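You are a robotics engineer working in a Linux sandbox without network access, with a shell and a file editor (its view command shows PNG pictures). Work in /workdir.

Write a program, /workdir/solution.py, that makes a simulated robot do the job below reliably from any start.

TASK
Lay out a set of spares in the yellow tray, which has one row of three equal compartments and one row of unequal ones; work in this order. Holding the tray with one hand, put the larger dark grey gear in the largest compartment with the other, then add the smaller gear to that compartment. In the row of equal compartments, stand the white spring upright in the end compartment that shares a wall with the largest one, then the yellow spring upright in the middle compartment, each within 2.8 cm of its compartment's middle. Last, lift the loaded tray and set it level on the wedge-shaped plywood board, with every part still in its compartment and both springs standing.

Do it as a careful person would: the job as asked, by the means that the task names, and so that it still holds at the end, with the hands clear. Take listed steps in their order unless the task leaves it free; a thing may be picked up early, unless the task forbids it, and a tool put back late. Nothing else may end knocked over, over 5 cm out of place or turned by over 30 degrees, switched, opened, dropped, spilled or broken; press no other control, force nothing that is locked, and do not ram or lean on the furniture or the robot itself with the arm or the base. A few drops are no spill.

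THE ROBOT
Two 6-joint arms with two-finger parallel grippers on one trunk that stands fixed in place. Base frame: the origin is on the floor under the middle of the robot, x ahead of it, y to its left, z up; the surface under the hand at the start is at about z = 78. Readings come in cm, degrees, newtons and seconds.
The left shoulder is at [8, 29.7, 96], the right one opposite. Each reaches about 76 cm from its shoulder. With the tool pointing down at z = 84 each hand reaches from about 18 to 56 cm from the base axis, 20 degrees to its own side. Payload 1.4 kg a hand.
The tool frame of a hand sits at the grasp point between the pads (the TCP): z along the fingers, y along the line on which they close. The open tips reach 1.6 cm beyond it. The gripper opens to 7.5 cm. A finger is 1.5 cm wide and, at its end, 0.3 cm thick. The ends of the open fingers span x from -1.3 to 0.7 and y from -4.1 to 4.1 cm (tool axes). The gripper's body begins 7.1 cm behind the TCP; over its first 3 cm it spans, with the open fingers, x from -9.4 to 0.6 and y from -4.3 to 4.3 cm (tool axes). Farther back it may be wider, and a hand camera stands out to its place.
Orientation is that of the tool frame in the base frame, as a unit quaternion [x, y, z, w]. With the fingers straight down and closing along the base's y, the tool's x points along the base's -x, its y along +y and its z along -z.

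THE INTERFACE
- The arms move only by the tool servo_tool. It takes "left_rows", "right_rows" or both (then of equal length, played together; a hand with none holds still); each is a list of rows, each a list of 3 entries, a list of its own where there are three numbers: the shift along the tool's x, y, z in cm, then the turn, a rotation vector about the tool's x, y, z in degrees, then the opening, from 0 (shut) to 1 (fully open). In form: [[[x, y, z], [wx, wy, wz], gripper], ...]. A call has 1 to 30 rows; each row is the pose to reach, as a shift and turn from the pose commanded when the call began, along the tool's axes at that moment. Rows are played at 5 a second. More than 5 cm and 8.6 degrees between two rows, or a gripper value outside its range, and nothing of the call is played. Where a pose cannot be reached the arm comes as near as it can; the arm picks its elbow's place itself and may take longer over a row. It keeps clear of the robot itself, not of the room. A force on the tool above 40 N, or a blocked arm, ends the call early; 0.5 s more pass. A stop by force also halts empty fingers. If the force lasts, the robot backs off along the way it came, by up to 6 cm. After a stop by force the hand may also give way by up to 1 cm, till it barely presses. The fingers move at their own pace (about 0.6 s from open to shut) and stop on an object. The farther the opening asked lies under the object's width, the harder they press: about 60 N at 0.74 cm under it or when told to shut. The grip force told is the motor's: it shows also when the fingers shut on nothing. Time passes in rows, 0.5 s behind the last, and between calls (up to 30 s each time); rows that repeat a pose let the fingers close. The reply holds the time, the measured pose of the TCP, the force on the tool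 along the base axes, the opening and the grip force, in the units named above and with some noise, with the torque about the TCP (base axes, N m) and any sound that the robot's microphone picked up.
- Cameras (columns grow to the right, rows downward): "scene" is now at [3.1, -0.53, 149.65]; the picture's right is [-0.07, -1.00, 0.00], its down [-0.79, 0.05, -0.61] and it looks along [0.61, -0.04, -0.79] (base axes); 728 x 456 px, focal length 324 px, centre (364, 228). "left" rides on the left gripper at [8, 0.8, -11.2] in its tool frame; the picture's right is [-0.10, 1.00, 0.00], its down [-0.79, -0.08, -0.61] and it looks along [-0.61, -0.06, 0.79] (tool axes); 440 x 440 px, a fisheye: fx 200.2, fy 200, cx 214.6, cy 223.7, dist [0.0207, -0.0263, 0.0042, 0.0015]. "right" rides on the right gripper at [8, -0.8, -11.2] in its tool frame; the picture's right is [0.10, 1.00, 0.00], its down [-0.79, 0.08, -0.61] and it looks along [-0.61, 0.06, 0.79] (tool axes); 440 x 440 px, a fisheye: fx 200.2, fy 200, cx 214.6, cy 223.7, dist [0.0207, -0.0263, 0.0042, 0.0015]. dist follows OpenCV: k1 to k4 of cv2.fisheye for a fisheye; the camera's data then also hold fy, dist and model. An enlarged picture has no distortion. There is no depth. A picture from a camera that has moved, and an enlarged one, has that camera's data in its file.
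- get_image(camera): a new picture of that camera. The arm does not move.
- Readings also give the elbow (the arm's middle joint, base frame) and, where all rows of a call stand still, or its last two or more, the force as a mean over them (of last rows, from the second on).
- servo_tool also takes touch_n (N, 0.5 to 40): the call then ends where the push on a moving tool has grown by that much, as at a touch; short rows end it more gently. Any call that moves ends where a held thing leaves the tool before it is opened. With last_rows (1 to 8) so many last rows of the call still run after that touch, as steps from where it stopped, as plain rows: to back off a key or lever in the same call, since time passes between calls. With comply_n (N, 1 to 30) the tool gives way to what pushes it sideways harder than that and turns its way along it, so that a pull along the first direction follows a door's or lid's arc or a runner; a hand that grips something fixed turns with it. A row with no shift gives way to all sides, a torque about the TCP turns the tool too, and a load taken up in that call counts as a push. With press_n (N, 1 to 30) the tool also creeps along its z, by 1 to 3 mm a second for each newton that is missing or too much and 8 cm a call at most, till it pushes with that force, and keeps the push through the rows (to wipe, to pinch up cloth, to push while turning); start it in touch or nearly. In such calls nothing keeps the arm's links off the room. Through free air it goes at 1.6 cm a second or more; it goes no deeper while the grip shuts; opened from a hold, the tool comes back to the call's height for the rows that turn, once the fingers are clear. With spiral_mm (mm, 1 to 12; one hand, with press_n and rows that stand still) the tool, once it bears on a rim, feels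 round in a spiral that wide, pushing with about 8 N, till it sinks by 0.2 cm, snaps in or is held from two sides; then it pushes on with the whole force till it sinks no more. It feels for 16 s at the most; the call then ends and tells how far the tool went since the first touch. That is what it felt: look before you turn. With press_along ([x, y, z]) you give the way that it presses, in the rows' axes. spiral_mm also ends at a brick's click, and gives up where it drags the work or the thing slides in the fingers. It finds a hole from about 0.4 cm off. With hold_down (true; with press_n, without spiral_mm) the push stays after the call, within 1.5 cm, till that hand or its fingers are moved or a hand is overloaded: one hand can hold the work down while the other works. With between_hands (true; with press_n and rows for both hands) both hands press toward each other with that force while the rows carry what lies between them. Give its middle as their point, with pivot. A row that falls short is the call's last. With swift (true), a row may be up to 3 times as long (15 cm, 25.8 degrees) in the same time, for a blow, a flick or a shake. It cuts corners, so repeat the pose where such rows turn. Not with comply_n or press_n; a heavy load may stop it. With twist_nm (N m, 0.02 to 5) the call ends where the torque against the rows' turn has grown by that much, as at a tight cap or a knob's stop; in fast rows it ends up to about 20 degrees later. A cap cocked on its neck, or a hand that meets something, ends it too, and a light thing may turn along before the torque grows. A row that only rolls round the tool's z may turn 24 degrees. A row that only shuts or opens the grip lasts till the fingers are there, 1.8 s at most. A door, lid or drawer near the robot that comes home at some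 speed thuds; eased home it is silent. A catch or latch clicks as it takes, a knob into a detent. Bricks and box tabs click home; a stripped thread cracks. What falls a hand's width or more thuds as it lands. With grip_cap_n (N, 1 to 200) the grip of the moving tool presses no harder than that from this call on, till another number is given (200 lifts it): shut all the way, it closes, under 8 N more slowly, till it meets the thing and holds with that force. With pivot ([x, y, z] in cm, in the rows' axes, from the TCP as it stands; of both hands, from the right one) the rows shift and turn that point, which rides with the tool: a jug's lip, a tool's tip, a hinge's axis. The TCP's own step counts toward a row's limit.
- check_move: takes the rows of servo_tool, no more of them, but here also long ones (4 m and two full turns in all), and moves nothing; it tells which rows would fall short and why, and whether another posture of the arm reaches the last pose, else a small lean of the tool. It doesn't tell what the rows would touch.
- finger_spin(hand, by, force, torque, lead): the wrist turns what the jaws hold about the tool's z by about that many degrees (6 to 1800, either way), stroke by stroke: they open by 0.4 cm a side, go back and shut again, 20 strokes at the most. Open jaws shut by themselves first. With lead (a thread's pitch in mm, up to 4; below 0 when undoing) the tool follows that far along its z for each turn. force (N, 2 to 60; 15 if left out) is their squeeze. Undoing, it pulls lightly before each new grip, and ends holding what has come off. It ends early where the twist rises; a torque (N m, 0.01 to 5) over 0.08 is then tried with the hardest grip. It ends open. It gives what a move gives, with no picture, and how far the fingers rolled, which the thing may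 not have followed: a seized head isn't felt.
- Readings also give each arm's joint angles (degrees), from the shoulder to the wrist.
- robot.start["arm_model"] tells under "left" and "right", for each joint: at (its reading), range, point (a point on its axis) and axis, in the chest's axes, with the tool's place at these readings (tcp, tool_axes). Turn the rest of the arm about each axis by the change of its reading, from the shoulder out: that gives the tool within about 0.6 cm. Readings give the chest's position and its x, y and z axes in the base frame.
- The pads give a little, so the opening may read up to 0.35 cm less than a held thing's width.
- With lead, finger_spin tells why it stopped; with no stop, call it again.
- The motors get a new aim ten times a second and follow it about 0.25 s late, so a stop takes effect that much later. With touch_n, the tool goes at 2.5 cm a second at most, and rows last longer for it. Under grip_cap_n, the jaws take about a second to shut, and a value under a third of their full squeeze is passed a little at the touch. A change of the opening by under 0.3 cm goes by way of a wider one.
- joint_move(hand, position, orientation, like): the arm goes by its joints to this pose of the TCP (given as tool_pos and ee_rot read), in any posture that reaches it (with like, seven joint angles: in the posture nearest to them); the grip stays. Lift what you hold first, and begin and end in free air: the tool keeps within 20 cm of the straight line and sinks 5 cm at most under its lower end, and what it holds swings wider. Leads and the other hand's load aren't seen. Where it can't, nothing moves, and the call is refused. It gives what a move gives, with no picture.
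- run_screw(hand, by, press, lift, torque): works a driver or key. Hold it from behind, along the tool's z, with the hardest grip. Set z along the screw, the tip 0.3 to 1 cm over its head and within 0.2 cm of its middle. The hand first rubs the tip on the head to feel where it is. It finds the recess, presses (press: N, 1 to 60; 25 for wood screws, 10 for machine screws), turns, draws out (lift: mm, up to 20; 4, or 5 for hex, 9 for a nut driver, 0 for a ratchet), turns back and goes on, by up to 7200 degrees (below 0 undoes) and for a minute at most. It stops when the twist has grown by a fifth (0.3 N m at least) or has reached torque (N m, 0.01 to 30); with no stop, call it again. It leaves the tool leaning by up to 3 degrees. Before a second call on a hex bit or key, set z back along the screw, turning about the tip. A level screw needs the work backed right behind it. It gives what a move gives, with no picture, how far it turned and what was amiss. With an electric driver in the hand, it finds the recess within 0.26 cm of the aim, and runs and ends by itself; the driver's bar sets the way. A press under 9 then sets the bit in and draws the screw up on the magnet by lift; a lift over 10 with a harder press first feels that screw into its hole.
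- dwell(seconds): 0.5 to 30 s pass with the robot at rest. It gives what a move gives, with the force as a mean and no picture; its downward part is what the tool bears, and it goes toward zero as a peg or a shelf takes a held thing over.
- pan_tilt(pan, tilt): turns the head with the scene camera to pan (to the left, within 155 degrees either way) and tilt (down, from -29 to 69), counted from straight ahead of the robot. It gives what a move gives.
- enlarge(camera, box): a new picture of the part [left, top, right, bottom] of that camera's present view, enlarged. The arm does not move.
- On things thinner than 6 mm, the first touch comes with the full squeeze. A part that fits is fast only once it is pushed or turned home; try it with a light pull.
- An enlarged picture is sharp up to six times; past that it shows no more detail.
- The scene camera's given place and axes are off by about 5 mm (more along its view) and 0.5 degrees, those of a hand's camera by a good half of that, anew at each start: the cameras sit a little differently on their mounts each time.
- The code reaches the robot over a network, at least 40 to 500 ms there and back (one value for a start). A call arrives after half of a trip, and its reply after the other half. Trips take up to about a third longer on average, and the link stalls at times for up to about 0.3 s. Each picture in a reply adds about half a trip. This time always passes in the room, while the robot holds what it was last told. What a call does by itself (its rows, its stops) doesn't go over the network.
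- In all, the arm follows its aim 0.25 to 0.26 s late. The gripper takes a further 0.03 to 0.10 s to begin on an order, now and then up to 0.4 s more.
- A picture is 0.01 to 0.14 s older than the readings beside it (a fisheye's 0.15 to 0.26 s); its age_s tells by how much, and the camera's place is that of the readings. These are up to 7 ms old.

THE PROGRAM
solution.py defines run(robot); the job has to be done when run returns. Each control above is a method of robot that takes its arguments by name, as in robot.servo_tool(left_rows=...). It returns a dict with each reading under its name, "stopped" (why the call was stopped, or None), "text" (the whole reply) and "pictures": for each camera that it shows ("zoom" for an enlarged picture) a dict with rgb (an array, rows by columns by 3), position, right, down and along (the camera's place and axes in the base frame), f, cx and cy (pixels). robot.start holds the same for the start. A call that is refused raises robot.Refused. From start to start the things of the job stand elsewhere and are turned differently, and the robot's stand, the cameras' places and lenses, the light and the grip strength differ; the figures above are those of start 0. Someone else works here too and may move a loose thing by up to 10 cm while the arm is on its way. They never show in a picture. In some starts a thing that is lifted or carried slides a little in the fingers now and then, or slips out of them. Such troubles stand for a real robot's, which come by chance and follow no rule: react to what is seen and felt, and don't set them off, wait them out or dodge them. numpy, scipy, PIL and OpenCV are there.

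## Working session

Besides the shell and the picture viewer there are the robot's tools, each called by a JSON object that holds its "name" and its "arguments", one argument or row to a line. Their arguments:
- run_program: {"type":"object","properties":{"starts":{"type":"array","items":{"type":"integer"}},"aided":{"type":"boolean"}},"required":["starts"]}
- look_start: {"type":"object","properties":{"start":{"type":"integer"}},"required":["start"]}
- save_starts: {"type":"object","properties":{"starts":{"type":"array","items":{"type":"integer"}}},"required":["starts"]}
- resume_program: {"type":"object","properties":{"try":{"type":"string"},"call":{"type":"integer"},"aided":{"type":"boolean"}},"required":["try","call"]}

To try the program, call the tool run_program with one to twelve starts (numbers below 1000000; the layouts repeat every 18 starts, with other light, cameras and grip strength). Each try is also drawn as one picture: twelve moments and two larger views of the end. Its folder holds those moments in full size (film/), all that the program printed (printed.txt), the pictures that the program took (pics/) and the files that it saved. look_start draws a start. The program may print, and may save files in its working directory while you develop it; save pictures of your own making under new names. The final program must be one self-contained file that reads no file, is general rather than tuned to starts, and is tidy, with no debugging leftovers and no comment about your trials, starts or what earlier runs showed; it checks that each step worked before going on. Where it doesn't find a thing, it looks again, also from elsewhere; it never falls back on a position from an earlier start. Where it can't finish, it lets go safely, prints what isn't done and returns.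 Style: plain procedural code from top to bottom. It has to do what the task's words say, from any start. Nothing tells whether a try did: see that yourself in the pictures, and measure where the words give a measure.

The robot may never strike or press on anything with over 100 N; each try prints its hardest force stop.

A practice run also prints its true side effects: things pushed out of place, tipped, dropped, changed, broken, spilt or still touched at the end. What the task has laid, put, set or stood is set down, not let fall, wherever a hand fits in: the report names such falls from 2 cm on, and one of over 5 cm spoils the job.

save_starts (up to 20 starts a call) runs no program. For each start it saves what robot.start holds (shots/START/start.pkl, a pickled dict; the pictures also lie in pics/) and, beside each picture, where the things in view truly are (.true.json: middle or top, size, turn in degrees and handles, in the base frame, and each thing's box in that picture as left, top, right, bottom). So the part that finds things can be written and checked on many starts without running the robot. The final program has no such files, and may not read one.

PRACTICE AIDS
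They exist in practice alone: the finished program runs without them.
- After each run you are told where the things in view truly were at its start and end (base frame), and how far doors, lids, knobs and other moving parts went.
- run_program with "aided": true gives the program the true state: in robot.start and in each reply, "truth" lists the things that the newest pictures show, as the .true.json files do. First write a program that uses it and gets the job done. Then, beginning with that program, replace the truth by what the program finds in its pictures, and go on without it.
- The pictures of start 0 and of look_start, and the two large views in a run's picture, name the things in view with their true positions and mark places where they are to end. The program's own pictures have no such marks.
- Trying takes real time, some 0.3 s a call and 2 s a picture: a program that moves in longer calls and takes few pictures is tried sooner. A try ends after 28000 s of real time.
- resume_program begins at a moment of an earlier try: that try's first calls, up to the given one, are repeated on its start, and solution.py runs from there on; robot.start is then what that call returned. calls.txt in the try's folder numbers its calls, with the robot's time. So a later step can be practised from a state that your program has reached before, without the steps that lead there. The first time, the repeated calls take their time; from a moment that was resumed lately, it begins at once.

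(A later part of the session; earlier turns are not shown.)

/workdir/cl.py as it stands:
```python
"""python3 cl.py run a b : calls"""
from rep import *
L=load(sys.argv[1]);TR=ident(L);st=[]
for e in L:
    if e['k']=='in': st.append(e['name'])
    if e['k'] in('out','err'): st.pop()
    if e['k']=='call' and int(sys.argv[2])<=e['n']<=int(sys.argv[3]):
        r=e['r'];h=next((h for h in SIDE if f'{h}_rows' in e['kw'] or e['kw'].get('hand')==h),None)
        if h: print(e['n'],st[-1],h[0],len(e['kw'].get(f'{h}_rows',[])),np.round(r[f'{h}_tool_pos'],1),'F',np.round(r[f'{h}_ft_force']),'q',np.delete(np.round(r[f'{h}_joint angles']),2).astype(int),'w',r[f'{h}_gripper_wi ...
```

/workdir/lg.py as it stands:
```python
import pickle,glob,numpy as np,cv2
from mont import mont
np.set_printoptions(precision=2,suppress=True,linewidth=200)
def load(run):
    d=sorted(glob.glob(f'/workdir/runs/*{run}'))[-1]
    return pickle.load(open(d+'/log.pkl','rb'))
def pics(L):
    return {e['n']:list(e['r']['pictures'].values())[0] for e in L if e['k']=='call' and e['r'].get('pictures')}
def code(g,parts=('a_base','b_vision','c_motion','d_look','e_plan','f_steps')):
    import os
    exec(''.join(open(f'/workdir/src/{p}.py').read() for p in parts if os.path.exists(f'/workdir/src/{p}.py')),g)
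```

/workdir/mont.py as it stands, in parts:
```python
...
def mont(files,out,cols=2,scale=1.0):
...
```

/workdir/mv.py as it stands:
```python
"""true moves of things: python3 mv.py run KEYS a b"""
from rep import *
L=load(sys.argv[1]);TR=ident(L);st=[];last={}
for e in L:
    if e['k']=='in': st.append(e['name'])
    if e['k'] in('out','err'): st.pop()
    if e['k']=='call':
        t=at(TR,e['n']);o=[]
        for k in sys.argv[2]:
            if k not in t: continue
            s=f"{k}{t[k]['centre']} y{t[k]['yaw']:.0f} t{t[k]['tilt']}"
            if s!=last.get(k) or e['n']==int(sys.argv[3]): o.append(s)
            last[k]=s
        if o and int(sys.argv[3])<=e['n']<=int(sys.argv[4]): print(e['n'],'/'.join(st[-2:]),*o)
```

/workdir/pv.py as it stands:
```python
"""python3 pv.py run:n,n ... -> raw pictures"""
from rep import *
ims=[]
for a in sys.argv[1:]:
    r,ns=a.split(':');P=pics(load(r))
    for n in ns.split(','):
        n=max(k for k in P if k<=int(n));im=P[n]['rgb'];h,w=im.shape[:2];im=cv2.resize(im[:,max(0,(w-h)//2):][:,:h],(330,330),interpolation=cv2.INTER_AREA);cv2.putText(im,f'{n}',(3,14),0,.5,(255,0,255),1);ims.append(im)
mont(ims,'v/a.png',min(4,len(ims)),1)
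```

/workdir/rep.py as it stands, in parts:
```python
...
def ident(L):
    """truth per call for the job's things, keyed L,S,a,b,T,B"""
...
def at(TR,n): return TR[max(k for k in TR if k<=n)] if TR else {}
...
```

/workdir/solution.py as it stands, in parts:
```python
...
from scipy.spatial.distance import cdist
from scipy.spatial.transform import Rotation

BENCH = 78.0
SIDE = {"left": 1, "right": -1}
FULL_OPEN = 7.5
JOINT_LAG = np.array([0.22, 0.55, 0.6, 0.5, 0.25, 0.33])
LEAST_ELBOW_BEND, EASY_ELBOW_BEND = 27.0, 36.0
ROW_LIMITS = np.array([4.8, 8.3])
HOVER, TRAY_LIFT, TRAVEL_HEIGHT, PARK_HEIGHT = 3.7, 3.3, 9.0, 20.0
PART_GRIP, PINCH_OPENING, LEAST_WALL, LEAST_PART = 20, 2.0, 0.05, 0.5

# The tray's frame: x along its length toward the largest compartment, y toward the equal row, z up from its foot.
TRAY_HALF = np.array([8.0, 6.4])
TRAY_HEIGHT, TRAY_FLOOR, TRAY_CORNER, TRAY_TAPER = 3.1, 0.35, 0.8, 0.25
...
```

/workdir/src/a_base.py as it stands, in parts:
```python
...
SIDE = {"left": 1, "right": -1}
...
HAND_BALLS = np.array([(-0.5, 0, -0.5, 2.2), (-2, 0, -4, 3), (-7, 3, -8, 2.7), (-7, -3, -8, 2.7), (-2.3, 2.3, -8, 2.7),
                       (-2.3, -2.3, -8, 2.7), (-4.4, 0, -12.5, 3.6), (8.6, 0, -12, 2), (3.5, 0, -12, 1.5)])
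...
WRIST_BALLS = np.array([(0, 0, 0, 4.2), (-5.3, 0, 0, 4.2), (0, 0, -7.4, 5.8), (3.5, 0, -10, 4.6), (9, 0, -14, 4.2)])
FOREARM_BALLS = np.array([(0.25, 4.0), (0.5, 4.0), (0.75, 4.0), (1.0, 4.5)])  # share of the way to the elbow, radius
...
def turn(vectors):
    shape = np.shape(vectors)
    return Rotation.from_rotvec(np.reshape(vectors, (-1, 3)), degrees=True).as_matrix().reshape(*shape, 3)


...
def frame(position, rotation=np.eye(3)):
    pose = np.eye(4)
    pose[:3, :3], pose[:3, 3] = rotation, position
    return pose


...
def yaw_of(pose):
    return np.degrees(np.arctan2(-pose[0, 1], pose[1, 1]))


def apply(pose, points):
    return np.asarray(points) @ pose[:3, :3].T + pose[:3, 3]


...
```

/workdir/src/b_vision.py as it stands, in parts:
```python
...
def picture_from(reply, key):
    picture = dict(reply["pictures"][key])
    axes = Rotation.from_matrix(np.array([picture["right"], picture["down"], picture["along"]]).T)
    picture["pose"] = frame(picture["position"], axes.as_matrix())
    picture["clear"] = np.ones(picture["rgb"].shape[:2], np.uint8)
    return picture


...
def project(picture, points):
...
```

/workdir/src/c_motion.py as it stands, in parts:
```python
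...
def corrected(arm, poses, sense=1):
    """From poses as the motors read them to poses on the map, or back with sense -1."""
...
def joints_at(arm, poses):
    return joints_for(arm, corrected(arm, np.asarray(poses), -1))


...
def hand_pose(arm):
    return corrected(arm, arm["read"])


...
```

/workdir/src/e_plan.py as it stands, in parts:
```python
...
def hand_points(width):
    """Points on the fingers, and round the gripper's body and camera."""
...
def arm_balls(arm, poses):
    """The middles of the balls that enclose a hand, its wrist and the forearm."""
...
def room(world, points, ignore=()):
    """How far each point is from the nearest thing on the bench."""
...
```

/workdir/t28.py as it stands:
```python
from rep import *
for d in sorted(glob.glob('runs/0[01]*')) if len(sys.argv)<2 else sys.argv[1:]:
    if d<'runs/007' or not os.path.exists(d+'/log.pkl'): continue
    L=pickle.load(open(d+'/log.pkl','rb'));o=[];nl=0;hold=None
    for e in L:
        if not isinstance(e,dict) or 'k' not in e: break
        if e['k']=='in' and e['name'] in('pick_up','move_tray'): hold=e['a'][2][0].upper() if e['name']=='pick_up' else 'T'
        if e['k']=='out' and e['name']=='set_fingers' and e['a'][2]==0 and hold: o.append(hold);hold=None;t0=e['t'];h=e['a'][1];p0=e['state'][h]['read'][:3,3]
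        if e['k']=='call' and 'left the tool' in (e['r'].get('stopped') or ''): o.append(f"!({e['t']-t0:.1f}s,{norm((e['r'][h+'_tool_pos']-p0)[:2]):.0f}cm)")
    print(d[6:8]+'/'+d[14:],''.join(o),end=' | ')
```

```bash
cd /workdir && python3 mv.py 017_start28 TBa 146 215; python3 cl.py 017_start28 154 215; cat hs.py | head -20
```

```text
146 hover/set_fingers T[48.9, 9.2, 79.5] y71 t0 B[50.4, -12.9, 78.4] y-70 t0 a[49.0, 20.4, 79.0] y57 t90
160 come_down/move a[49.4, 21.1, 79.0] y59 t90
163 come_down/move T[48.7, 8.9, 79.5] y73 t0
167 come_down/move a[50.0, 22.2, 79.0] y69 t90
170 come_down/move T[48.5, 8.5, 79.5] y74 t0
174 come_down/move T[48.7, 8.9, 79.5] y73 t0 a[50.5, 23.7, 79.0] y81 t90
177 come_down/move T[48.4, 8.3, 79.5] y75 t0
180 clear_hands/park T[49.5, 1.2, 79.5] y98 t0 B[50.4, -13.1, 78.4] y-71 t0
194 pick_up/set_fingers a[50.5, 23.4, 79.0] y77 t90
195 pick_up/move a[50.5, 23.6, 82.9] y77 t90
196 hover/travel a[44.8, 11.9, 83.0] y93 t153
197 hover/travel T[51.1, -1.6, 79.5] y103 t0 B[51.1, -15.7, 78.4] y-73 t0 a[45.6, 6.4, 83.1] y120 t177
201 come_down/move T[51.5, -3.1, 79.5] y103 t0 B[51.5, -17.2, 78.4] y-73 t0 a[46.7, 2.6, 84.3] y124 t179
202 come_down/move a[47.0, 2.4, 81.3] y124 t179
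203 come_down/move a[47.4, 2.3, 85.0] y124 t180
204 come_down/move a[46.8, 2.5, 84.2] y124 t180
205 come_down/move a[46.8, 2.5, 84.1] y124 t179
206 come_down/move a[46.8, 2.5, 87.6] y124 t180
207 come_down/move a[47.0, 2.5, 84.3] y124 t180
209 come_down/move a[46.9, 2.5, 87.8] y124 t180
210 put_down_here/move T[51.6, -3.1, 79.5] y103 t0 B[51.6, -17.3, 78.4] y-73 t0 a[47.2, 2.3, 81.3] y124 t179
211 let_go/set_fingers T[51.4, -3.1, 79.5] y104 t0 a[47.1, 2.2, 80.6] y125 t180
155 swing r 0 [ 38.9 -35.8  97.8] F [ 0. -1.  0.] q [-10   4 100  55  89   0] w 2.02 
156 travel r 30 [48.3 18.5 84.7] F [0. 0. 2.] q [43 61 58 16 78 58] w 3.23 
159 move r 6 [49.5 19.3 82.9] F [-5. -4.  1.] q [42 66 51 17 77 57] w 3.23 
160 move r 8 [49.6 20.  81.8] F [-4. -5.  5.] q [42 67 54 10 76 58] w 3.2 
163 move r 7 [48.9 19.3 82.3] F [ 2.  1. -2.] q [42 67 51 17 76 58] w 3.23 
166 move r 6 [50.  20.1 84. ] F [-5. -5.  1.] q [42 68 45 20 78 57] w 3.23 
167 move r 9 [50.6 20.7 81.4] F [-3. -2.  4.] q [42 72 47 13 76 58] w 3.2 
170 move r 7 [49.8 20.  81.8] F [ 0.  1. -2.] q [42 71 44 20 76 58] w 3.23 
173 move r 7 [50.7 21.3 84. ] F [-6. -6. -0.] q [43 75 32 26 78 57] w 3.23 
174 move r 10 [51.7 22.  81. ] F [0. 1. 4.] q [43 80 32 19 77 58] w 3.2 
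177 move r 7 [50.8 21.2 81.7] F [ 2.  3. -3.] q [43 79 28 28 77 58] w 3.23 
178 set_fingers r 3 [50.8 21.2 81.8] F [ 2.  1. -2.] q [43 79 28 28 77 58] w 3.23 
179 move r 12 [50.9 21.1 86.4] F [ 3.  5. -2.] q [43 79 19 37 78 58] w 3.23 
180 park r 30 [ 39.  -35.5  97.5] F [ 0.  0. -2.] q [-10   6  98  57  89   1] w 3.23 
181 swing r 0 [ 14.6 -62.1  98.2] F [ 2. -0.  1.] q [-75   4 101  55  90   0] w 3.23 
186 swing l 0 [38.9 35.8 98. ] F [ 0.  2. -0.] q [-10   4 100  55  90   0] w 0.99 
187 travel l 16 [49.2 24.3 82.9] F [-0.  0.  2.] q [  6  22 124  -8  85  -5] w 3.9 
190 move l 4 [49.5 23.8 82.3] F [-4.  2.  1.] q [  7  24 123  -9  85  -4] w 3.9 
191 move l 8 [49.5 23.9 79. ] F [-1. -0.  3.] q [  7  29 125 -17  85  -5] w 3.9 
194 set_fingers l 3 [49.5 23.8 79. ] F [-2.  0.  2.] q [  7  29 125 -17  85  -5] w 2.27 
195 move l 7 [49.6 24.  83. ] F [ 0. -0. -2.] q [  7  22 123  -8  86  -4] w 2.27 
196 travel l 30 [44.9 12.1 84.7] F [-3. -0. -0.] q [12 50 70 68 72 72] w 2.27 
197 travel l 15 [45.9  7.1 84.4] F [ 3.  2. -1.] q [ 12  42  97  33  47 106] w 2.27 
201 move l 9 [46.9  3.3 85.4] F [-1.  1. -1.] q [ 16  41  99  23  47 117] w 2.27 
202 move l 8 [47.2  3.2 82.4] F [-5.  1.  1.] q [ 16  46  98  18  47 118] w 2.27 
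203 move l 7 [47.7  3.  86.2] F [ 1. -0. -2.] q [ 16  42  95  26  47 118] w 2.27 
204 move l 5 [47.1  3.3 85.3] F [ 4. -1. -2.] q [ 16  42  98  23  47 118] w 2.27 
205 move l 8 [47.1  3.2 85.2] F [-2.  0.  2.] q [ 16  42  98  23  47 118] w 2.27 
206 move l 7 [47.1  3.3 88.8] F [ 1.  1. -2.] q [ 16  37  96  29  48 118] w 2.27 
207 move l 6 [47.2  3.3 85.4] F [-1.  0.  1.] q [ 16  42  98  23  48 118] w 2.27 
208 move l 9 [47.2  3.3 85.4] F [-0.  0.  1.] q [ 16  42  98  23  48 118] w 2.27 
209 move l 7 [47.3  3.4 89. ] F [ 0. -0. -1.] q [ 16  38  95  31  48 118] w 2.27 
210 move l 22 [47.4  3.1 82.3] F [-2.  2.  3.] q [ 16  46  98  18  47 118] w 2.27 
211 set_fingers l 3 [47.6  3.1 82.3] F [-4.  0.  4.] q [ 16  46  98  17  46 118] w 3.49 
212 move l 9 [47.5  3.1 85.6] F [ 0.  0. -2.] q [ 16  42  96  25  47 118] w 3.46 
213 set_fingers l 3 [47.5  3.1 85.7] F [ 0.  1. -2.] q [ 16  42  96  25  47 118] w 3.46 
214 move l 9 [47.4  3.2 89.6] F [ 0.  0. -2.] q [ 16  38  94  32  47 118] w 3.46 
215 park l 28 [38.5 36.3 98.2] F [ 0.  0. -2.] q [-12   5  98  58  88  -2] w 3.46 
"""hand corrections: python3 hs.py run a b"""
from rep import *
L=load(sys.argv[1])
for e in L:
    if e['k']=='out' and e['name']=='register': ok=e['r'] is not None
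    if e['k']=='out' and e['name']=='hand_look' and int(sys.argv[2])<=e['n']<=int(sys.argv[3]):
        a=e['state'][e['a'][1]];print(e['n'],e['a'][1][0],a['read'][:3,3].round(0),joints_for(a,a['read']).round(0),a['shift'].round(1),a['twist'].round(1),'' if ok else 'noreg')
```

```bash
cd /workdir && cat > t33.py <<'EOF'
"""path of a call with room: run n"""
from rep import *
L=load(sys.argv[1]);N=int(sys.argv[2]);W=dict(L[-1]['world']);TR=ident(L)
for e in L:
    if e.get('state'): st=e['state']
    if e['k']=='call':
        if e['n']==N: break
        if 'left_tool_pos' in e['r']: r=e['r']
h=next(h for h in SIDE if f'{h}_rows' in e['kw']);w=dict(W,**st);arm=w[h]
p0=frame(r[f'{h}_tool_pos'],Rotation.from_quat(r[f'{h}_ee_rot']).as_matrix());print(w['tray'][:3,3],yaw_of(w['tray']),at(TR,N-1)['T'],arm['shift'],arm['twist'],arm['wrist'])
for row in e['kw'][f'{h}_rows'][::2]:
    p=corrected(arm,p0@frame(row[0],turn(row[1])));pts=apply(p,hand_points(row[2]*7.5 or 2));b=arm_balls(arm,p[None])[0];rad=np.r_[HAND_BALLS[:, 3], WRIST_BALLS[:, 3], FOREARM_BALLS[:, 1]]
    print(p[:3,3].round(1),'z',p[:3,2],'x',p[:3,0],'low',pts[pts[:,2].argmin()].round(1),'room %.1f'%room(w,pts).min(),'balls %.1f'%(b[:,2]-rad)[9:].min(),joints_at(arm,p).round())
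EOF
python3 t33.py 017_start28 180; python3 t33.py 017_start28 197; python3 t28.py 2>&1 | tail -20
```

```text
[49.23  8.7  78.  ] 71.67276746833834 {'name': 'parts tray', 'centre': [48.4, 8.3, 79.5], 'size': [16.0, 12.8, 3.1], 'yaw': 75.0, 'tilt': 0, 'foot_top_z': [78.0, 81.1]} [-0.63 -0.23  0.46] [-1.52 -2.44  0.42] [ -4.4   -0.   -16.63]
[50.3 20.8 86.3] z [ 0.39  0.64 -0.66] x [-0.92  0.27 -0.29] low [50.4 20.6 83.8] room 3.2 balls 94.3 [43. 78. 22. 35. 77. 58.]
[49.9 20.4 86.3] z [ 0.39  0.64 -0.66] x [-0.92  0.27 -0.29] low [50.  20.2 83.8] room 3.0 balls 94.4 [42. 73. 31. 30. 77. 58.]
[49.6 18.1 86.4] z [ 0.4   0.61 -0.68] x [-0.92  0.26 -0.3 ] low [49.8 17.9 83.8] room 2.7 balls 94.8 [41. 66. 45. 26. 78. 56.]
[49.1 14.4 86.4] z [ 0.41  0.57 -0.71] x [-0.91  0.26 -0.31] low [49.2 14.  83.9] room 2.8 balls 95.4 [39. 58. 58. 23. 79. 54.]
[48.1 10.  86.4] z [ 0.41  0.52 -0.75] x [-0.91  0.25 -0.33] low [48.2  9.4 83.9] room 2.8 balls 96.1 [37. 50. 71. 21. 80. 51.]
[46.6  3.7 86.3] z [ 0.4   0.44 -0.8 ] x [-0.91  0.24 -0.33] low [46.6  2.9 83.9] room 2.8 balls 96.9 [33. 41. 84. 22. 81. 46.]
[45.1 -2.9 86.3] z [ 0.4   0.36 -0.84] x [-0.92  0.22 -0.33] low [45.1 -3.9 84. ] room 4.4 balls 97.6 [28. 33. 94. 23. 82. 40.]
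[43.7 -9.3 86.4] z [ 0.39  0.28 -0.88] x [-0.92  0.21 -0.34] low [ 43.6 -10.5  84.2] room 8.4 balls 98.3 [ 23.  26. 103.  25.  83.  34.]
[ 42.3 -15.8  86.5] z [ 0.38  0.19 -0.9 ] x [-0.92  0.2  -0.34] low [ 42.2 -17.2  84.4] room 14.0 balls 98.8 [ 16.  21. 109.  28.  84.  27.]
[ 40.9 -22.2  86.6] z [ 0.37  0.11 -0.92] x [-0.92  0.18 -0.34] low [ 40.7 -23.8  84.6] room 19.4 balls 99.3 [  8.  17. 113.  30.  86.  19.]
[ 39.5 -28.7  86.7] z [ 0.35  0.02 -0.94] x [-0.93  0.17 -0.34] low [ 39.3 -30.4  84.8] room 21.6 balls 99.5 [  0.  14. 116.  32.  87.  11.]
[ 38.2 -35.1  86.7] z [ 0.33 -0.06 -0.94] x [-0.93  0.16 -0.33] low [ 38.5 -33.2  85. ] room 21.9 balls 99.7 [ -9.  13. 118.  33.  89.   2.]
[ 38.6 -35.9  92.4] z [ 0.34 -0.08 -0.94] x [-0.92  0.15 -0.35] low [ 39.  -34.1  90.7] room 21.4 balls 105.3 [-10.   9. 109.  44.  90.   0.]
[ 38.6 -35.9  97.3] z [ 0.34 -0.08 -0.94] x [-0.92  0.15 -0.35] low [ 38.9 -34.   95.6] room 24.2 balls 110.2 [-10.   7.  99.  56.  90.   1.]
[ 38.5 -35.8  98.3] z [ 0.34 -0.08 -0.94] x [-0.92  0.15 -0.35] low [ 38.9 -34.   96.6] room 25.1 balls 111.2 [-10.   7.  97.  58.  90.   1.]
[49.7   0.73 78.24] 98.23038558479173 {'name': 'parts tray', 'centre': [49.5, 1.2, 79.5], 'size': [16.0, 12.8, 3.1], 'yaw': 98.0, 'tilt': 0, 'foot_top_z': [78.0, 81.1]} [-0.13 -0.73  0.76] [ 0.44 -2.26  0.61] [ -4.4    0.   -16.63]
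[44.9 10.9 85.8] z [-0.16 -0.33 -0.93] x [-0.42 -0.83  0.36] low [43.7 11.5 84.1] room 2.7 balls 95.0 [12. 49. 71. 68. 70. 74.]
[45.1  9.9 86.2] z [-0.14 -0.41 -0.9 ] x [-0.33 -0.84  0.43] low [43.9 10.2 84.5] room 3.1 balls 94.8 [12. 48. 74. 64. 65. 79.]
[45.3  9.  86.2] z [-0.13 -0.49 -0.86] x [-0.25 -0.83  0.51] low [44.   9.  84.5] room 3.1 balls 94.0 [11. 47. 78. 59. 60. 84.]
[45.6  8.  86.2] z [-0.1  -0.57 -0.82] x [-0.16 -0.8   0.58] low [44.2  7.8 84.6] room 3.2 balls 93.1 [11. 45. 83. 53. 55. 90.]
[45.6  6.7 86.2] z [-0.06 -0.64 -0.77] x [-0.1  -0.76  0.64] low [42.1 18.5 84.1] room 3.2 balls 92.0 [12. 43. 89. 45. 51. 96.]
[45.8  6.  86.2] z [-0.02 -0.68 -0.73] x [-0.04 -0.73  0.68] low [41.6 17.3 83.4] room 3.3 balls 91.2 [ 12.  42.  94.  37.  48. 102.]
[45.9  5.6 86.3] z [ 0.   -0.71 -0.71] x [-0.02 -0.71  0.71] low [41.3 16.7 83.1] room 3.3 balls 90.7 [ 12.  41.  97.  33.  47. 105.]
[45.9  5.6 86.3] z [ 0.   -0.71 -0.71] x [-0.02 -0.71  0.71] low [41.3 16.7 83.1] room 3.3 balls 90.7 [ 12.  41.  97.  33.  47. 105.]
07/16  | 08/16  | 09/0 TL!(5.2s,15cm)LLS | 09/16 LLSWYT | 09/3 TLLSSSSS | 10/1 TLL!(2.4s,0cm)LSWYT | 10/2 TLLSWYTT | 10/4  | 10/5 TLLLLSW!(2.2s,0cm)WSS | 10/6 TLS | 10/7 TL!(2.7s,0cm)LLSWYT | 11/10  | 11/11  | 11/12  | 11/13  | 11/8  | 11/9  | 12/10  | 12/11 TTLLLLLTL | 12/8 TLSWYT | 12/9 TLLSSWYT | 13/10 L!(2.6s,0cm)LLS!(4.0s,8cm)SWYT | 13/11 TLLSSSWYT | 13/12 TLLSWYT | 13/13 TLLLSWYT | 13/14 TLLSWYT | 13/15 TLLLSWYTT | 14/15 T | 14/16 LLSWYT | 14/17 TLL!(6.3s,10cm)LSWYT | 14/18 TLSWYT | 14/19 TLSLSWYT | 14/20 TLLSWYT | 16/15 TLLLSWYT | 16/17 TLSWYT | 16/19 TLLSWYT | 16/21 TLL!(2.6s,0cm)TLSWYT | 16/22 TLLSWYT | 16/23 TLLSWYT | 17/24 TLLSSWWYYT | 17/25 TLLSSWWW | 17/26 TLLSWWWYYYT | 17/27 TLLSWWW | 17/28 LLSSWWYYYT | 17/29 TLLSWWYYT | 
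```

```bash
cd /workdir && python3 hs.py 017_start28 154 210; python3 pv.py 017_start28:157,161,168,175,198,199,200,204; ls runs/017_start28/film
```

```text
157 r [48. 19. 85.] [43. 61. 58. 16. 78. 58.] [-0.2 -0.3  0.4] [-1.6 -2.5  0.2] 
161 r [50. 20. 82.] [42. 67. 54. 10. 76. 58.] [-0.3 -0.3  0.5] [-1.4 -2.6  0.1] 
164 r [49. 19. 82.] [42. 67. 51. 18. 76. 58.] [-0.3 -0.3  0.3] [-1.6 -2.3  0.2] 
168 r [51. 21. 81.] [42. 72. 47. 13. 76. 58.] [-0.5 -0.2  0.5] [-1.5 -2.5  0.4] 
171 r [50. 20. 82.] [42. 71. 44. 20. 76. 58.] [-0.5 -0.2  0.2] [-1.5 -2.2  0.5] 
175 r [52. 22. 81.] [43. 80. 31. 19. 77. 58.] [-0.6 -0.2  0.5] [-1.5 -2.4  0.4] 
188 l [49. 24. 83.] [  6.  22. 124.  -8.  85.  -5.] [-0.2 -0.5  0.7] [ 0.4 -2.3  1.1] 
192 l [50. 24. 79.] [  7.  29. 125. -17.  85.  -5.] [-0.1 -0.7  0.8] [ 0.4 -2.3  0.6] 
200 l [46.  7. 84.] [ 12.  42.  97.  33.  48. 106.] [-0.  -0.4 -0.1] [ 1.6 -2.1  1. ] 
00_0s.png
01_26s.png
02_57s.png
03_90s.png
04_119s.png
05_147s.png
06_189s.png
07_240s.png
08_303s.png
09_400s.png
10_495s.png
11_607s.png
```

View /workdir/v/a.png

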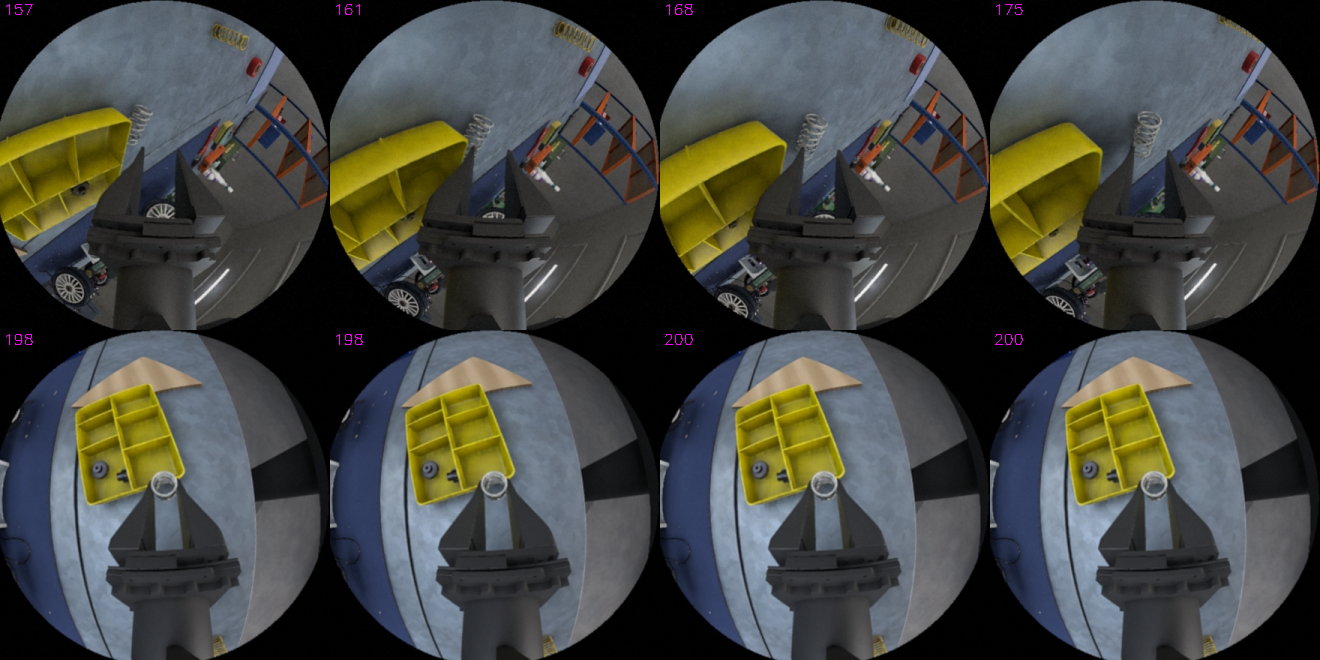

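```bash
cd /workdir && sed -n '170,183p' runs/017_start28/calls.txt | cut -c1-150; python3 - <<'EOF'
import pickle
L=pickle.load(open('runs/017_start28/log.pkl','rb'))
C={e['n']:e['kw'] for e in L if e['k']=='call'}
open('solution.py','w').write('''
import numpy as np
C=%r
def T(r): return [(t['centre'],t['yaw'],t['tilt']) for t in r['truth'] if t['name']=='parts tray'],r.get('right_tool_pos'),r.get('right_ft_force')
def run(robot):
    print(T(robot.enlarge(camera='scene',box=[230,150,430,290])))
    for n in (177,178,179):
        print(n,T(robot.servo_tool(**C[n])))
    print(T(robot.enlarge(camera='scene',box=[230,150,430,290])))
    print(T(robot.servo_tool(right_rows=C[180]['right_rows'][:7])))
    print(T(robot.enlarge(camera='scene',box=[230,150,430,290])))
'''%{n:C[n] for n in (177,178,179,180)})
EOF
```

```text
170 308.1 s servo_tool
171 308.2 s get_image
172 308.6 s enlarge
173 310.9 s servo_tool
174 313.5 s servo_tool
175 313.6 s get_image
176 313.9 s enlarge
177 316.1 s servo_tool
178 317.3 s servo_tool
179 320.3 s servo_tool
180 326.9 s servo_tool
181 328.4 s joint_move
182 328.5 s enlarge
183 328.6 s enlarge
```

{"name": "resume_program", "arguments": {
  "try": "017_start28",
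  "call": 176,
  "aided": true
}}

```text
start 28: the program crashed; ended at 314 s after 1 calls; force stops 0; side effects: spring tipped; spring is still touched; parts tray is still touched; picture: runs/018_start28/film.png
truly, at the start (base frame, cm): pinion gear middle [34.6, 0.8, 78.7], turned -52.0 degrees; parts tray middle [49.5, 8.8, 79.5], turned 70.0 degrees; parts tray large compartment top [53.9, 11.3, 78.2], turned 70.0 degrees; pinion gear middle [56.0, 52.2, 78.7], turned -161.0 degrees; shock spring middle [44.3, 33.4, 80.2], turned 63.0 degrees; parts tray top [49.5, 8.8, 78.4], turned 70.0 degrees; shock spring middle [38.2, 33.5, 80.2], turned -30.0 degrees; plywood offcut middle [50.4, -12.9, 78.4], turned -70.0 degrees; insulating tape middle [46.0, 57.8, 78.9], turned -90.0 degrees
truly, at the end (base frame, cm): pinion gear middle [53.8, 10.5, 79.1], turned -41.0 degrees; parts tray middle [48.7, 8.9, 79.5], turned 73.0 degrees; parts tray large compartment top [52.9, 11.7, 78.2], turned 73.0 degrees; pinion gear middle [51.1, 13.3, 79.3], turned -114.0 degrees; shock spring middle [50.5, 23.7, 79.0], turned 81.0 degrees; parts tray top [48.7, 8.9, 78.4], turned 73.0 degrees; shock spring middle [38.2, 33.5, 80.2], turned -30.0 degrees; plywood offcut middle [50.4, -12.9, 78.4], turned -70.0 degrees; front left wheel middle [77.2, 20.4, 88.0], turned -90.0 degrees; front left tyre warmer middle [77.2, 20.4, 87.9], turned -90.0 degrees; motor fan rotor middle [82.9, 10.0, 87.6], turned to 0.0 degrees (shut 0.0, open 360.0); insulating tape middle [46.0, 57.8, 78.9], turned -90.0 degrees; dusting brush middle [78.0, 49.0, 79.1], turned -4.0 degrees; front left warmer lead middle [89.1, 13.1, 78.7]; pit mat middle [85.1, 3.0,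 78.1], turned -90.0 degrees; model race car middle [89.7, 5.3, 94.9], turned -90.0 degrees
truly, parts that move: front left steering knuckle turns from -18 (shut) to 18 (open) degrees: 0 at the start, 0 to 0 on the way, 0 at the end; motor fan rotor turns from 0 (shut) to 360 (open) degrees: 0 at the start, 0 to 0 on the way, 0 at the end; rear left body pad turns from -12 (shut) to 12 (open) degrees: -0 at the start, -0 to -0 on the way, -0 at the end; left battery strap turns from 0 (shut) to 100 (open) degrees: -0 at the start, -0 to -0 on the way, -0 at the end
Traceback (most recent call last):
  File "solution.py", line 6, in run
    print(T(robot.enlarge(camera='scene',box=[230,150,430,290])))
          ~^^^^^^^^^^^^^^^^^^^^^^^^^^^^^^^^^^^^^^^^^^^^^^^^^^^^^
  File "solution.py", line 4, in T
    def T(r): return [(t['centre'],t['yaw'],t['tilt']) for t in r['truth'] if t['name']=='parts tray'],r.get('right_tool_pos'),r.get('right_ft_force')
                       ~^^^^^^^^^^
KeyError: 'centre'
```

```bash
cd /workdir && sed -i "s/if t\['name'\]=='parts tray'/if t['name']=='parts tray' and 'centre' in t/" solution.py
```

```text
(no output)
```

{"name": "resume_program", "arguments": {
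  "try": "017_start28",
  "call": 176,
  "aided": true
}}

```text
start 28: the program ran to its end; ended at 322 s after 7 calls; force stops 0; side effects: spring tipped; picture: runs/019_start28/film.png
truly, at the start (base frame, cm): pinion gear middle [34.6, 0.8, 78.7], turned -52.0 degrees; parts tray middle [49.5, 8.8, 79.5], turned 70.0 degrees; parts tray large compartment top [53.9, 11.3, 78.2], turned 70.0 degrees; pinion gear middle [56.0, 52.2, 78.7], turned -161.0 degrees; shock spring middle [44.3, 33.4, 80.2], turned 63.0 degrees; parts tray top [49.5, 8.8, 78.4], turned 70.0 degrees; shock spring middle [38.2, 33.5, 80.2], turned -30.0 degrees; plywood offcut middle [50.4, -12.9, 78.4], turned -70.0 degrees; insulating tape middle [46.0, 57.8, 78.9], turned -90.0 degrees
truly, at the end (base frame, cm): pinion gear middle [53.3, 7.1, 79.1], turned -33.0 degrees; parts tray middle [48.5, 4.7, 79.5], turned 81.0 degrees; parts tray large compartment top [52.3, 8.1, 78.2], turned 81.0 degrees; shock spring middle [50.5, 23.7, 79.0], turned 81.0 degrees; parts tray top [48.5, 4.7, 78.4], turned 81.0 degrees; shock spring middle [38.2, 33.5, 80.2], turned -30.0 degrees; plywood offcut middle [50.4, -12.9, 78.4], turned -70.0 degrees; front left wheel middle [77.2, 20.4, 88.0], turned -90.0 degrees; front left tyre warmer middle [77.2, 20.4, 87.9], turned -90.0 degrees; motor fan rotor middle [82.9, 10.0, 87.6], turned to 0.0 degrees (shut 0.0, open 360.0); insulating tape middle [46.0, 57.8, 78.9], turned -90.0 degrees; rear left wheel nut middle [75.0, -12.6, 88.0], turned -90.0 degrees; rear left wheel hub middle [76.2, -12.6, 88.0], turned to 0.0 degrees (shut 0.0, open 360.0); pit mat middle [85.1, 3.0, 78.1], turned -90.0 degrees; rear left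 wheel middle [77.2, -12.6, 88.0], turned -90.0 degrees; rear left tyre warmer middle [77.1, -12.6, 87.9], turned -90.0 degrees
truly, parts that move: motor fan rotor turns from 0 (shut) to 360 (open) degrees: 0 at the start, 0 to 0 on the way, 0 at the end; rear left wheel hub turns from 0 (shut) to 360 (open) degrees: 0 at the start, 0 to 0 on the way, 0 at the end
([([48.7, 8.9, 79.5], 73.0, 0)], None, None)
177 ([([48.5, 8.4, 79.5], 75.0, 0)], [50.85, 21.23, 81.83], [4.1, 4.1, -2.9])
178 ([([48.5, 8.4, 79.5], 75.0, 0)], [50.86, 21.23, 81.84], [4.6, 3.0, -2.5])
179 ([([48.5, 8.4, 79.5], 75.0, 0)], [50.99, 21.16, 86.76], [1.9, 3.7, -0.1])
([([48.5, 8.4, 79.5], 75.0, 0)], None, None)
([([48.5, 4.7, 79.5], 81.0, 0)], [49.41, 15.2, 86.29], [3.2, 4.4, -0.7])
([([48.5, 4.7, 79.5], 81.0, 0)], None, None)
```

```bash
cd /workdir && ls runs/019_start28/pics runs/019_start28/film; python3 -c "
import cv2,glob,numpy as np
f=sorted(glob.glob('runs/019_start28/pics/*zoom*.png'))[-3:]
ims=[cv2.imread(x) for x in f]
g=sorted(glob.glob('runs/019_start28/film/*.png'))[-1]
ims.append(cv2.resize(cv2.imread(g),ims[0].shape[1::-1]))
cv2.imwrite('v/a.png',np.vstack([np.hstack(ims[:2]),np.hstack(ims[2:])]))"
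```

```text
runs/019_start28/film:
00_314s.png
01_314s.png
02_314s.png
03_314s.png
04_314s.png
05_314s.png
06_322s.png
07_322s.png
08_322s.png
09_322s.png
10_322s.png
11_322s.png

runs/019_start28/pics:
211_zoom.json
211_zoom.png
212_zoom.json
212_zoom.png
216_zoom.json
216_zoom.png
218_zoom.json
218_zoom.png
```

View /workdir/v/a.png

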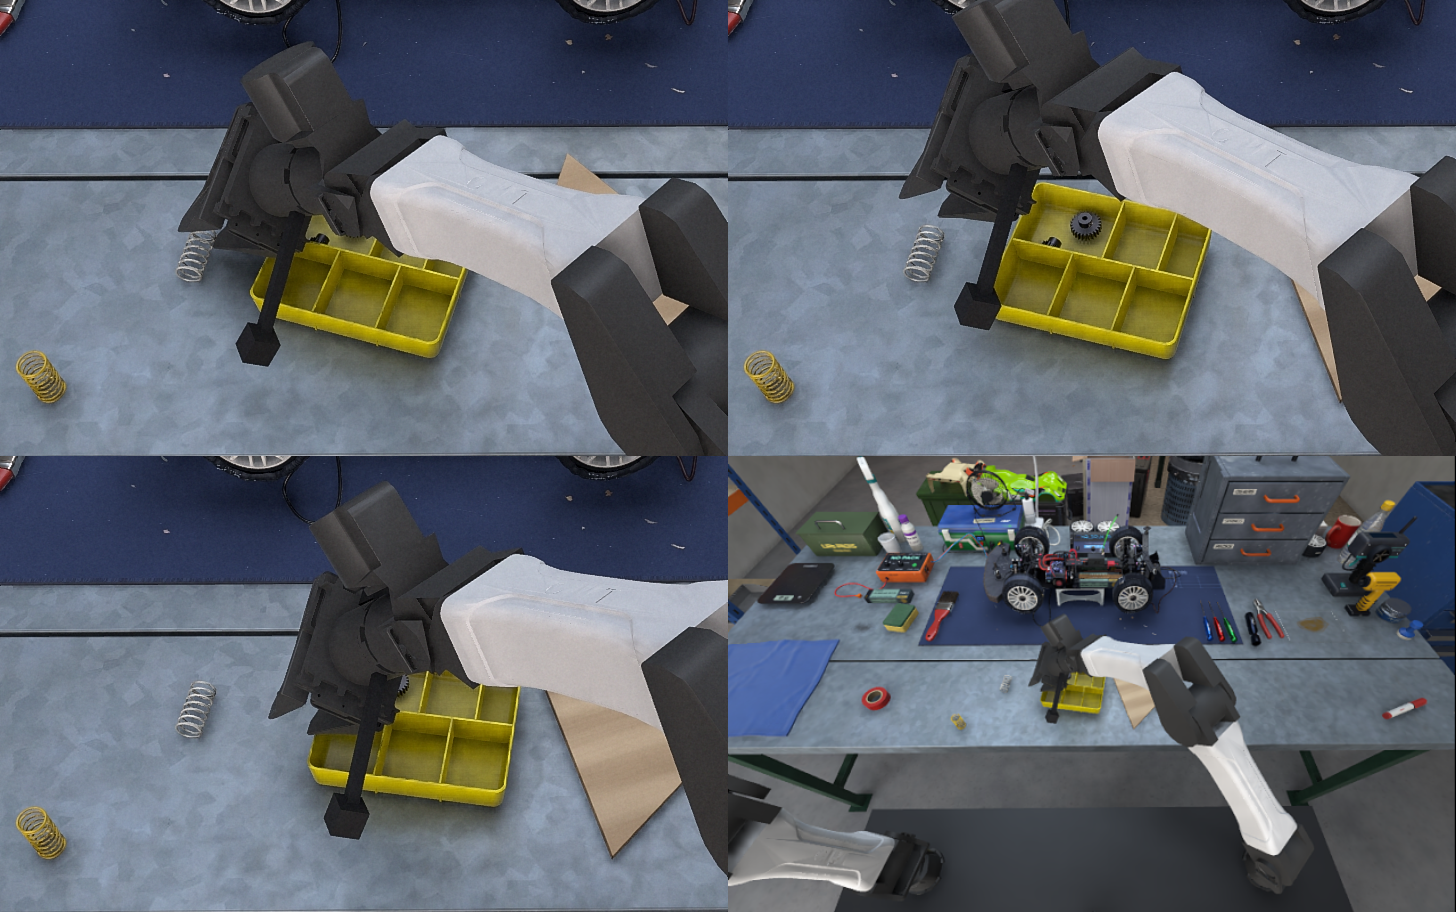

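```bash
cd /workdir && cat > t34.py <<'EOF'
from rep import *;import json
L=load('017_start28');ims=[]
for n,f in((175,212),(179,216)):
    st=[e['state'] for e in L if e.get('state') and e['n']<=n][-1];arm=st['right']
    j=json.load(open(f'runs/019_start28/pics/{f}_zoom.json'));j['rgb']=cv2.imread(f'runs/019_start28/pics/{f}_zoom.png')[...,::-1].copy()
    p=picture_from({'pictures':{'a':j}},'a');p['pose']=p['pose']@st['head_fix'];h=hand_pose(arm);print(h,arm['read'])
    im=cv2.resize((255*(p['rgb']/255)**.55).astype(np.uint8),None,fx=2,fy=2)
    for q in apply(h,hand_points(3.2)): cv2.circle(im,tuple((2*project(p,q)).astype(int).tolist()),2,(255,0,0),-1)
    ims.append(im[:800,250:1050])
mont(ims,'v/a.png',2,1)
EOF
python3 t34.py
```

```text
[[-0.91 -0.04  0.42 51.04]
 [ 0.28  0.68  0.68 21.73]
 [-0.32  0.73 -0.6  81.45]
 [ 0.    0.    0.    1.  ]] [[-0.92 -0.    0.39 51.67]
 [ 0.28  0.69  0.67 21.96]
 [-0.28  0.72 -0.63 80.99]
 [ 0.    0.    0.    1.  ]]
[[-0.92 -0.01  0.39 50.28]
 [ 0.27  0.72  0.64 20.87]
 [-0.29  0.7  -0.66 86.88]
 [ 0.    0.    0.    1.  ]] [[-0.93  0.03  0.37 50.91]
 [ 0.27  0.73  0.63 21.1 ]
 [-0.25  0.69 -0.68 86.42]
 [ 0.    0.    0.    1.  ]]
```

View /workdir/v/a.png

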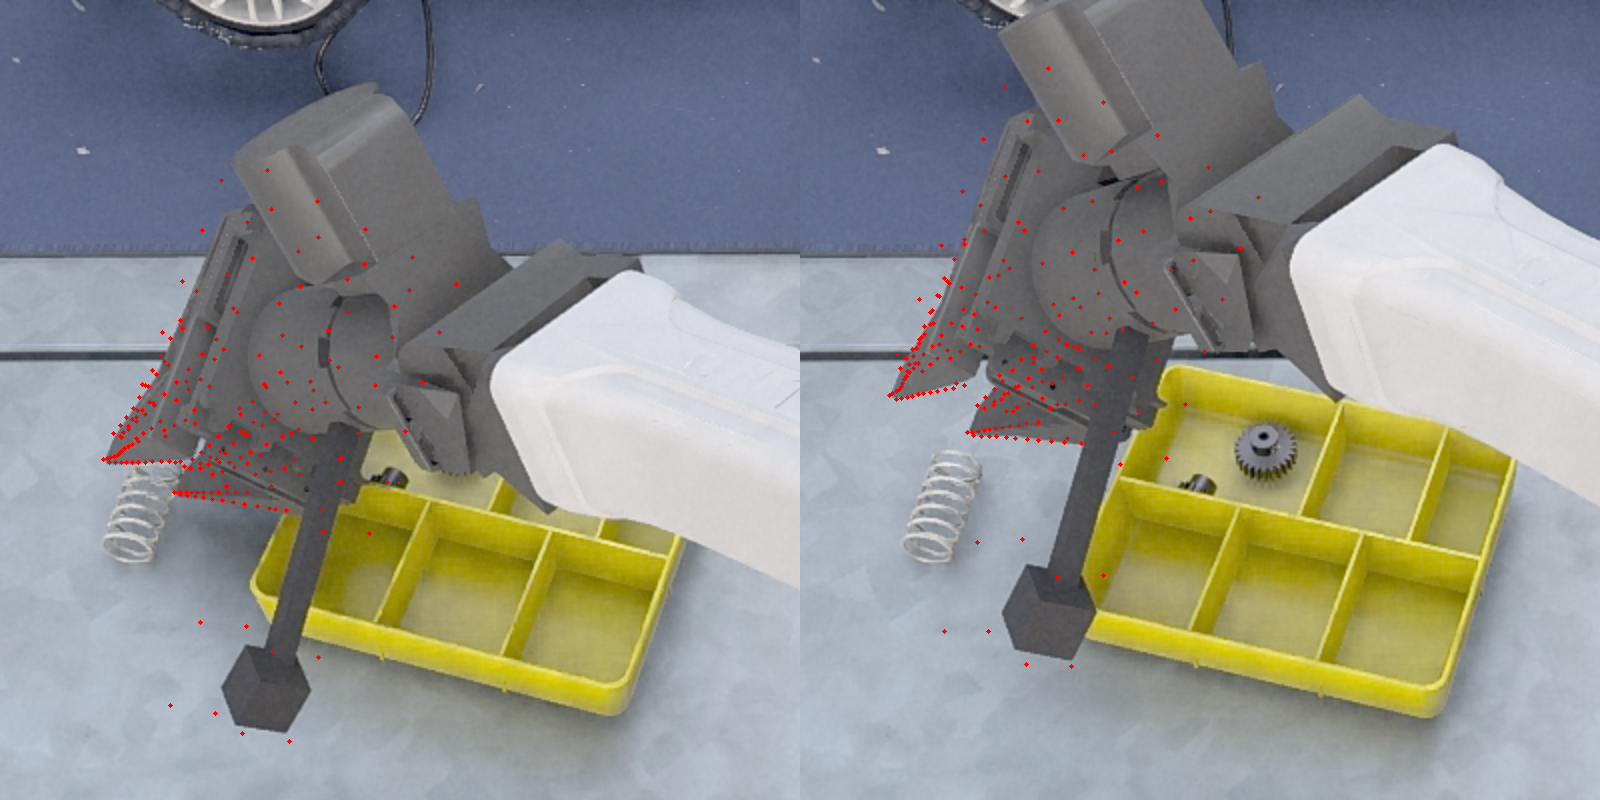

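```bash
cd /workdir && python3 - <<'EOF'
s=open('solution.py').read()
s=s[:s.index('def run')]+'''
from scipy.spatial.transform import Rotation
def go(robot,r,d,n):
    R=Rotation.from_quat(r['right_ee_rot']).as_matrix()
    r=robot.servo_tool(right_rows=[[list(R.T@d*(i+1)/n),[0,0,0],C[179]['right_rows'][0][2]] for i in range(n)]);print(d,T(r));return r
def run(robot):
    for n in (177,178,179):
        r=robot.servo_tool(**C[n])
    r=go(robot,r,[0,0,8],7)
    r=go(robot,r,[-1,-6,0],7)
    r=go(robot,r,[-1,-6,0],7)
    r=go(robot,r,[-1,-6,0],7)
'''
open('solution.py','w').write(s)
EOF
```

```text
(no output)
```

{"name": "resume_program", "arguments": {
  "try": "017_start28",
  "call": 176,
  "aided": true
}}

```text
start 28: the program ran to its end; ended at 327 s after 7 calls; force stops 0; side effects: spring tipped; picture: runs/020_start28/film.png
truly, at the start (base frame, cm): pinion gear middle [34.6, 0.8, 78.7], turned -52.0 degrees; parts tray middle [49.5, 8.8, 79.5], turned 70.0 degrees; parts tray large compartment top [53.9, 11.3, 78.2], turned 70.0 degrees; pinion gear middle [56.0, 52.2, 78.7], turned -161.0 degrees; shock spring middle [44.3, 33.4, 80.2], turned 63.0 degrees; parts tray top [49.5, 8.8, 78.4], turned 70.0 degrees; shock spring middle [38.2, 33.5, 80.2], turned -30.0 degrees; plywood offcut middle [50.4, -12.9, 78.4], turned -70.0 degrees; insulating tape middle [46.0, 57.8, 78.9], turned -90.0 degrees
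truly, at the end (base frame, cm): pinion gear middle [53.4, 10.1, 79.1], turned -39.0 degrees; parts tray middle [48.4, 8.3, 79.5], turned 75.0 degrees; parts tray large compartment top [52.5, 11.3, 78.2], turned 75.0 degrees; shock spring middle [50.5, 23.7, 79.0], turned 81.0 degrees; parts tray top [48.4, 8.3, 78.4], turned 75.0 degrees; shock spring middle [38.2, 33.5, 80.2], turned -30.0 degrees; plywood offcut middle [50.4, -12.9, 78.4], turned -70.0 degrees; rear left wheel middle [77.2, -12.6, 88.0], turned -90.0 degrees; rear left tyre warmer middle [77.1, -12.6, 87.9], turned -90.0 degrees; front left wheel middle [77.2, 20.4, 88.0], turned -90.0 degrees; front left tyre warmer middle [77.2, 20.4, 87.9], turned -90.0 degrees; motor fan rotor middle [82.9, 10.0, 87.6], turned to 0.0 degrees (shut 0.0, open 360.0); insulating tape middle [46.0, 57.8, 78.9], turned -90.0 degrees; leaf crumb middle [72.1, 30.0, 78.4], turned -112.0 degrees; left battery strap middle [85.3, -1.5, 88.1], turned to -0.0 degrees (shut 0.0, open 100.0); battery pack middle [85.3, -2.0, 86.7], turned -90.0 degrees
truly, parts that move: motor fan rotor turns from 0 (shut) to 360 (open) degrees: 0 at the start, 0 to 0 on the way, 0 at the end; rear left wheel hub turns from 0 (shut) to 360 (open) degrees: 0 at the start, 0 to 0 on the way, 0 at the end; left battery strap turns from 0 (shut) to 100 (open) degrees: -0 at the start, -0 to -0 on the way, -0 at the end
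[0, 0, 8] ([([48.4, 8.3, 79.5], 75.0, 0)], [50.64, 20.91, 88.82], [-2.4, -1.5, -0.3])
[-1, -6, 0] ([([48.4, 8.3, 79.5], 75.0, 0)], [49.48, 14.69, 87.79], [2.5, 1.0, -1.2])
[-1, -6, 0] ([([48.4, 8.3, 79.5], 75.0, 0)], [48.76, 9.01, 88.58], [7.9, 5.3, 0.0])
[-1, -6, 0] ([([48.4, 8.3, 79.5], 75.0, 0)], [47.86, 2.95, 88.63], [5.5, 3.1, -0.6])
```

```bash
cd /workdir && python3 - <<'EOF'
s=open('solution.py').read()
s=s[:s.index('def run')]+'''
def run(robot):
    for n in (177,178,179):
        r=robot.servo_tool(**C[n])
    R=C[180]['right_rows'][:7];A=np.array([[0]*6]+[a+b for a,b,c in R])
    rows=[[np.interp(t,range(8),A[:,k]) for k in range(6)] for t in np.arange(1,29)/4]
    r=robot.servo_tool(right_rows=[[x[:3],x[3:],R[0][2]] for x in rows]);print(T(r),r['right_joint angles'],r['text'][:300])
'''
open('solution.py','w').write(s)
EOF
```

```text
(no output)
```

{"name": "resume_program", "arguments": {
  "try": "017_start28",
  "call": 176,
  "aided": true
}}

```text
start 28: the program ran to its end; ended at 326 s after 4 calls; force stops 0; side effects: spring tipped; picture: runs/021_start28/film.png
truly, at the start (base frame, cm): pinion gear middle [34.6, 0.8, 78.7], turned -52.0 degrees; parts tray middle [49.5, 8.8, 79.5], turned 70.0 degrees; parts tray large compartment top [53.9, 11.3, 78.2], turned 70.0 degrees; pinion gear middle [56.0, 52.2, 78.7], turned -161.0 degrees; shock spring middle [44.3, 33.4, 80.2], turned 63.0 degrees; parts tray top [49.5, 8.8, 78.4], turned 70.0 degrees; shock spring middle [38.2, 33.5, 80.2], turned -30.0 degrees; plywood offcut middle [50.4, -12.9, 78.4], turned -70.0 degrees; insulating tape middle [46.0, 57.8, 78.9], turned -90.0 degrees
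truly, at the end (base frame, cm): pinion gear middle [53.4, 10.1, 79.1], turned -39.0 degrees; parts tray middle [48.4, 8.3, 79.5], turned 75.0 degrees; parts tray large compartment top [52.5, 11.3, 78.2], turned 75.0 degrees; shock spring middle [50.5, 23.7, 79.0], turned 81.0 degrees; parts tray top [48.4, 8.3, 78.4], turned 75.0 degrees; shock spring middle [38.2, 33.5, 80.2], turned -30.0 degrees; plywood offcut middle [50.4, -12.9, 78.4], turned -70.0 degrees; front left wheel nut middle [75.0, 20.4, 88.0], turned -90.0 degrees; leaf crumb middle [72.1, 30.0, 78.4], turned -112.0 degrees; front left wheel middle [77.2, 20.4, 88.0], turned -90.0 degrees; front left tyre warmer middle [77.2, 20.4, 87.9], turned -90.0 degrees; motor fan rotor middle [82.9, 10.0, 87.6], turned to 0.0 degrees (shut 0.0, open 360.0); insulating tape middle [46.0, 57.8, 78.9], turned -90.0 degrees; plastic shaving middle [82.6, 32.1, 78.4], turned -140.0 degrees; rear left wheel nut middle [75.0, -12.6, 88.0], turned -90.0 degrees; pit mat middle [85.1, 3.0, 78.1], turned -90.0 degrees
truly, parts that move: motor fan rotor turns from 0 (shut) to 360 (open) degrees: 0 at the start, 0 to 0 on the way, 0 at the end; rear left wheel hub turns from 0 (shut) to 360 (open) degrees: 0 at the start, 0 to 0 on the way, 0 at the end
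([([48.4, 8.3, 79.5], 75.0, 0)], [49.73, 15.0, 85.97], [5.6, 5.9, -0.4]) [39.7, 57.8, 0.0, 57.8, 22.8, 78.8, 53.9] time_s: 326.3
left_tool_pos: [14.54, 61.96, 97.99]
left_ee_rot: [-0.599, 0.781, 0.108, 0.138]
left_ft_force: [-0.2, -0.1, 0.3]
left_wrist_torque: [0.06, 0.0, -0.02]
left_gripper_width: 0.99
left_finger_force: 0.2
left_joint angles: [-74.9, 3.7, 0.0, 100.7, 55.5, 90.2, -0.1]
left_elbow: [7.01, 33.6,
```

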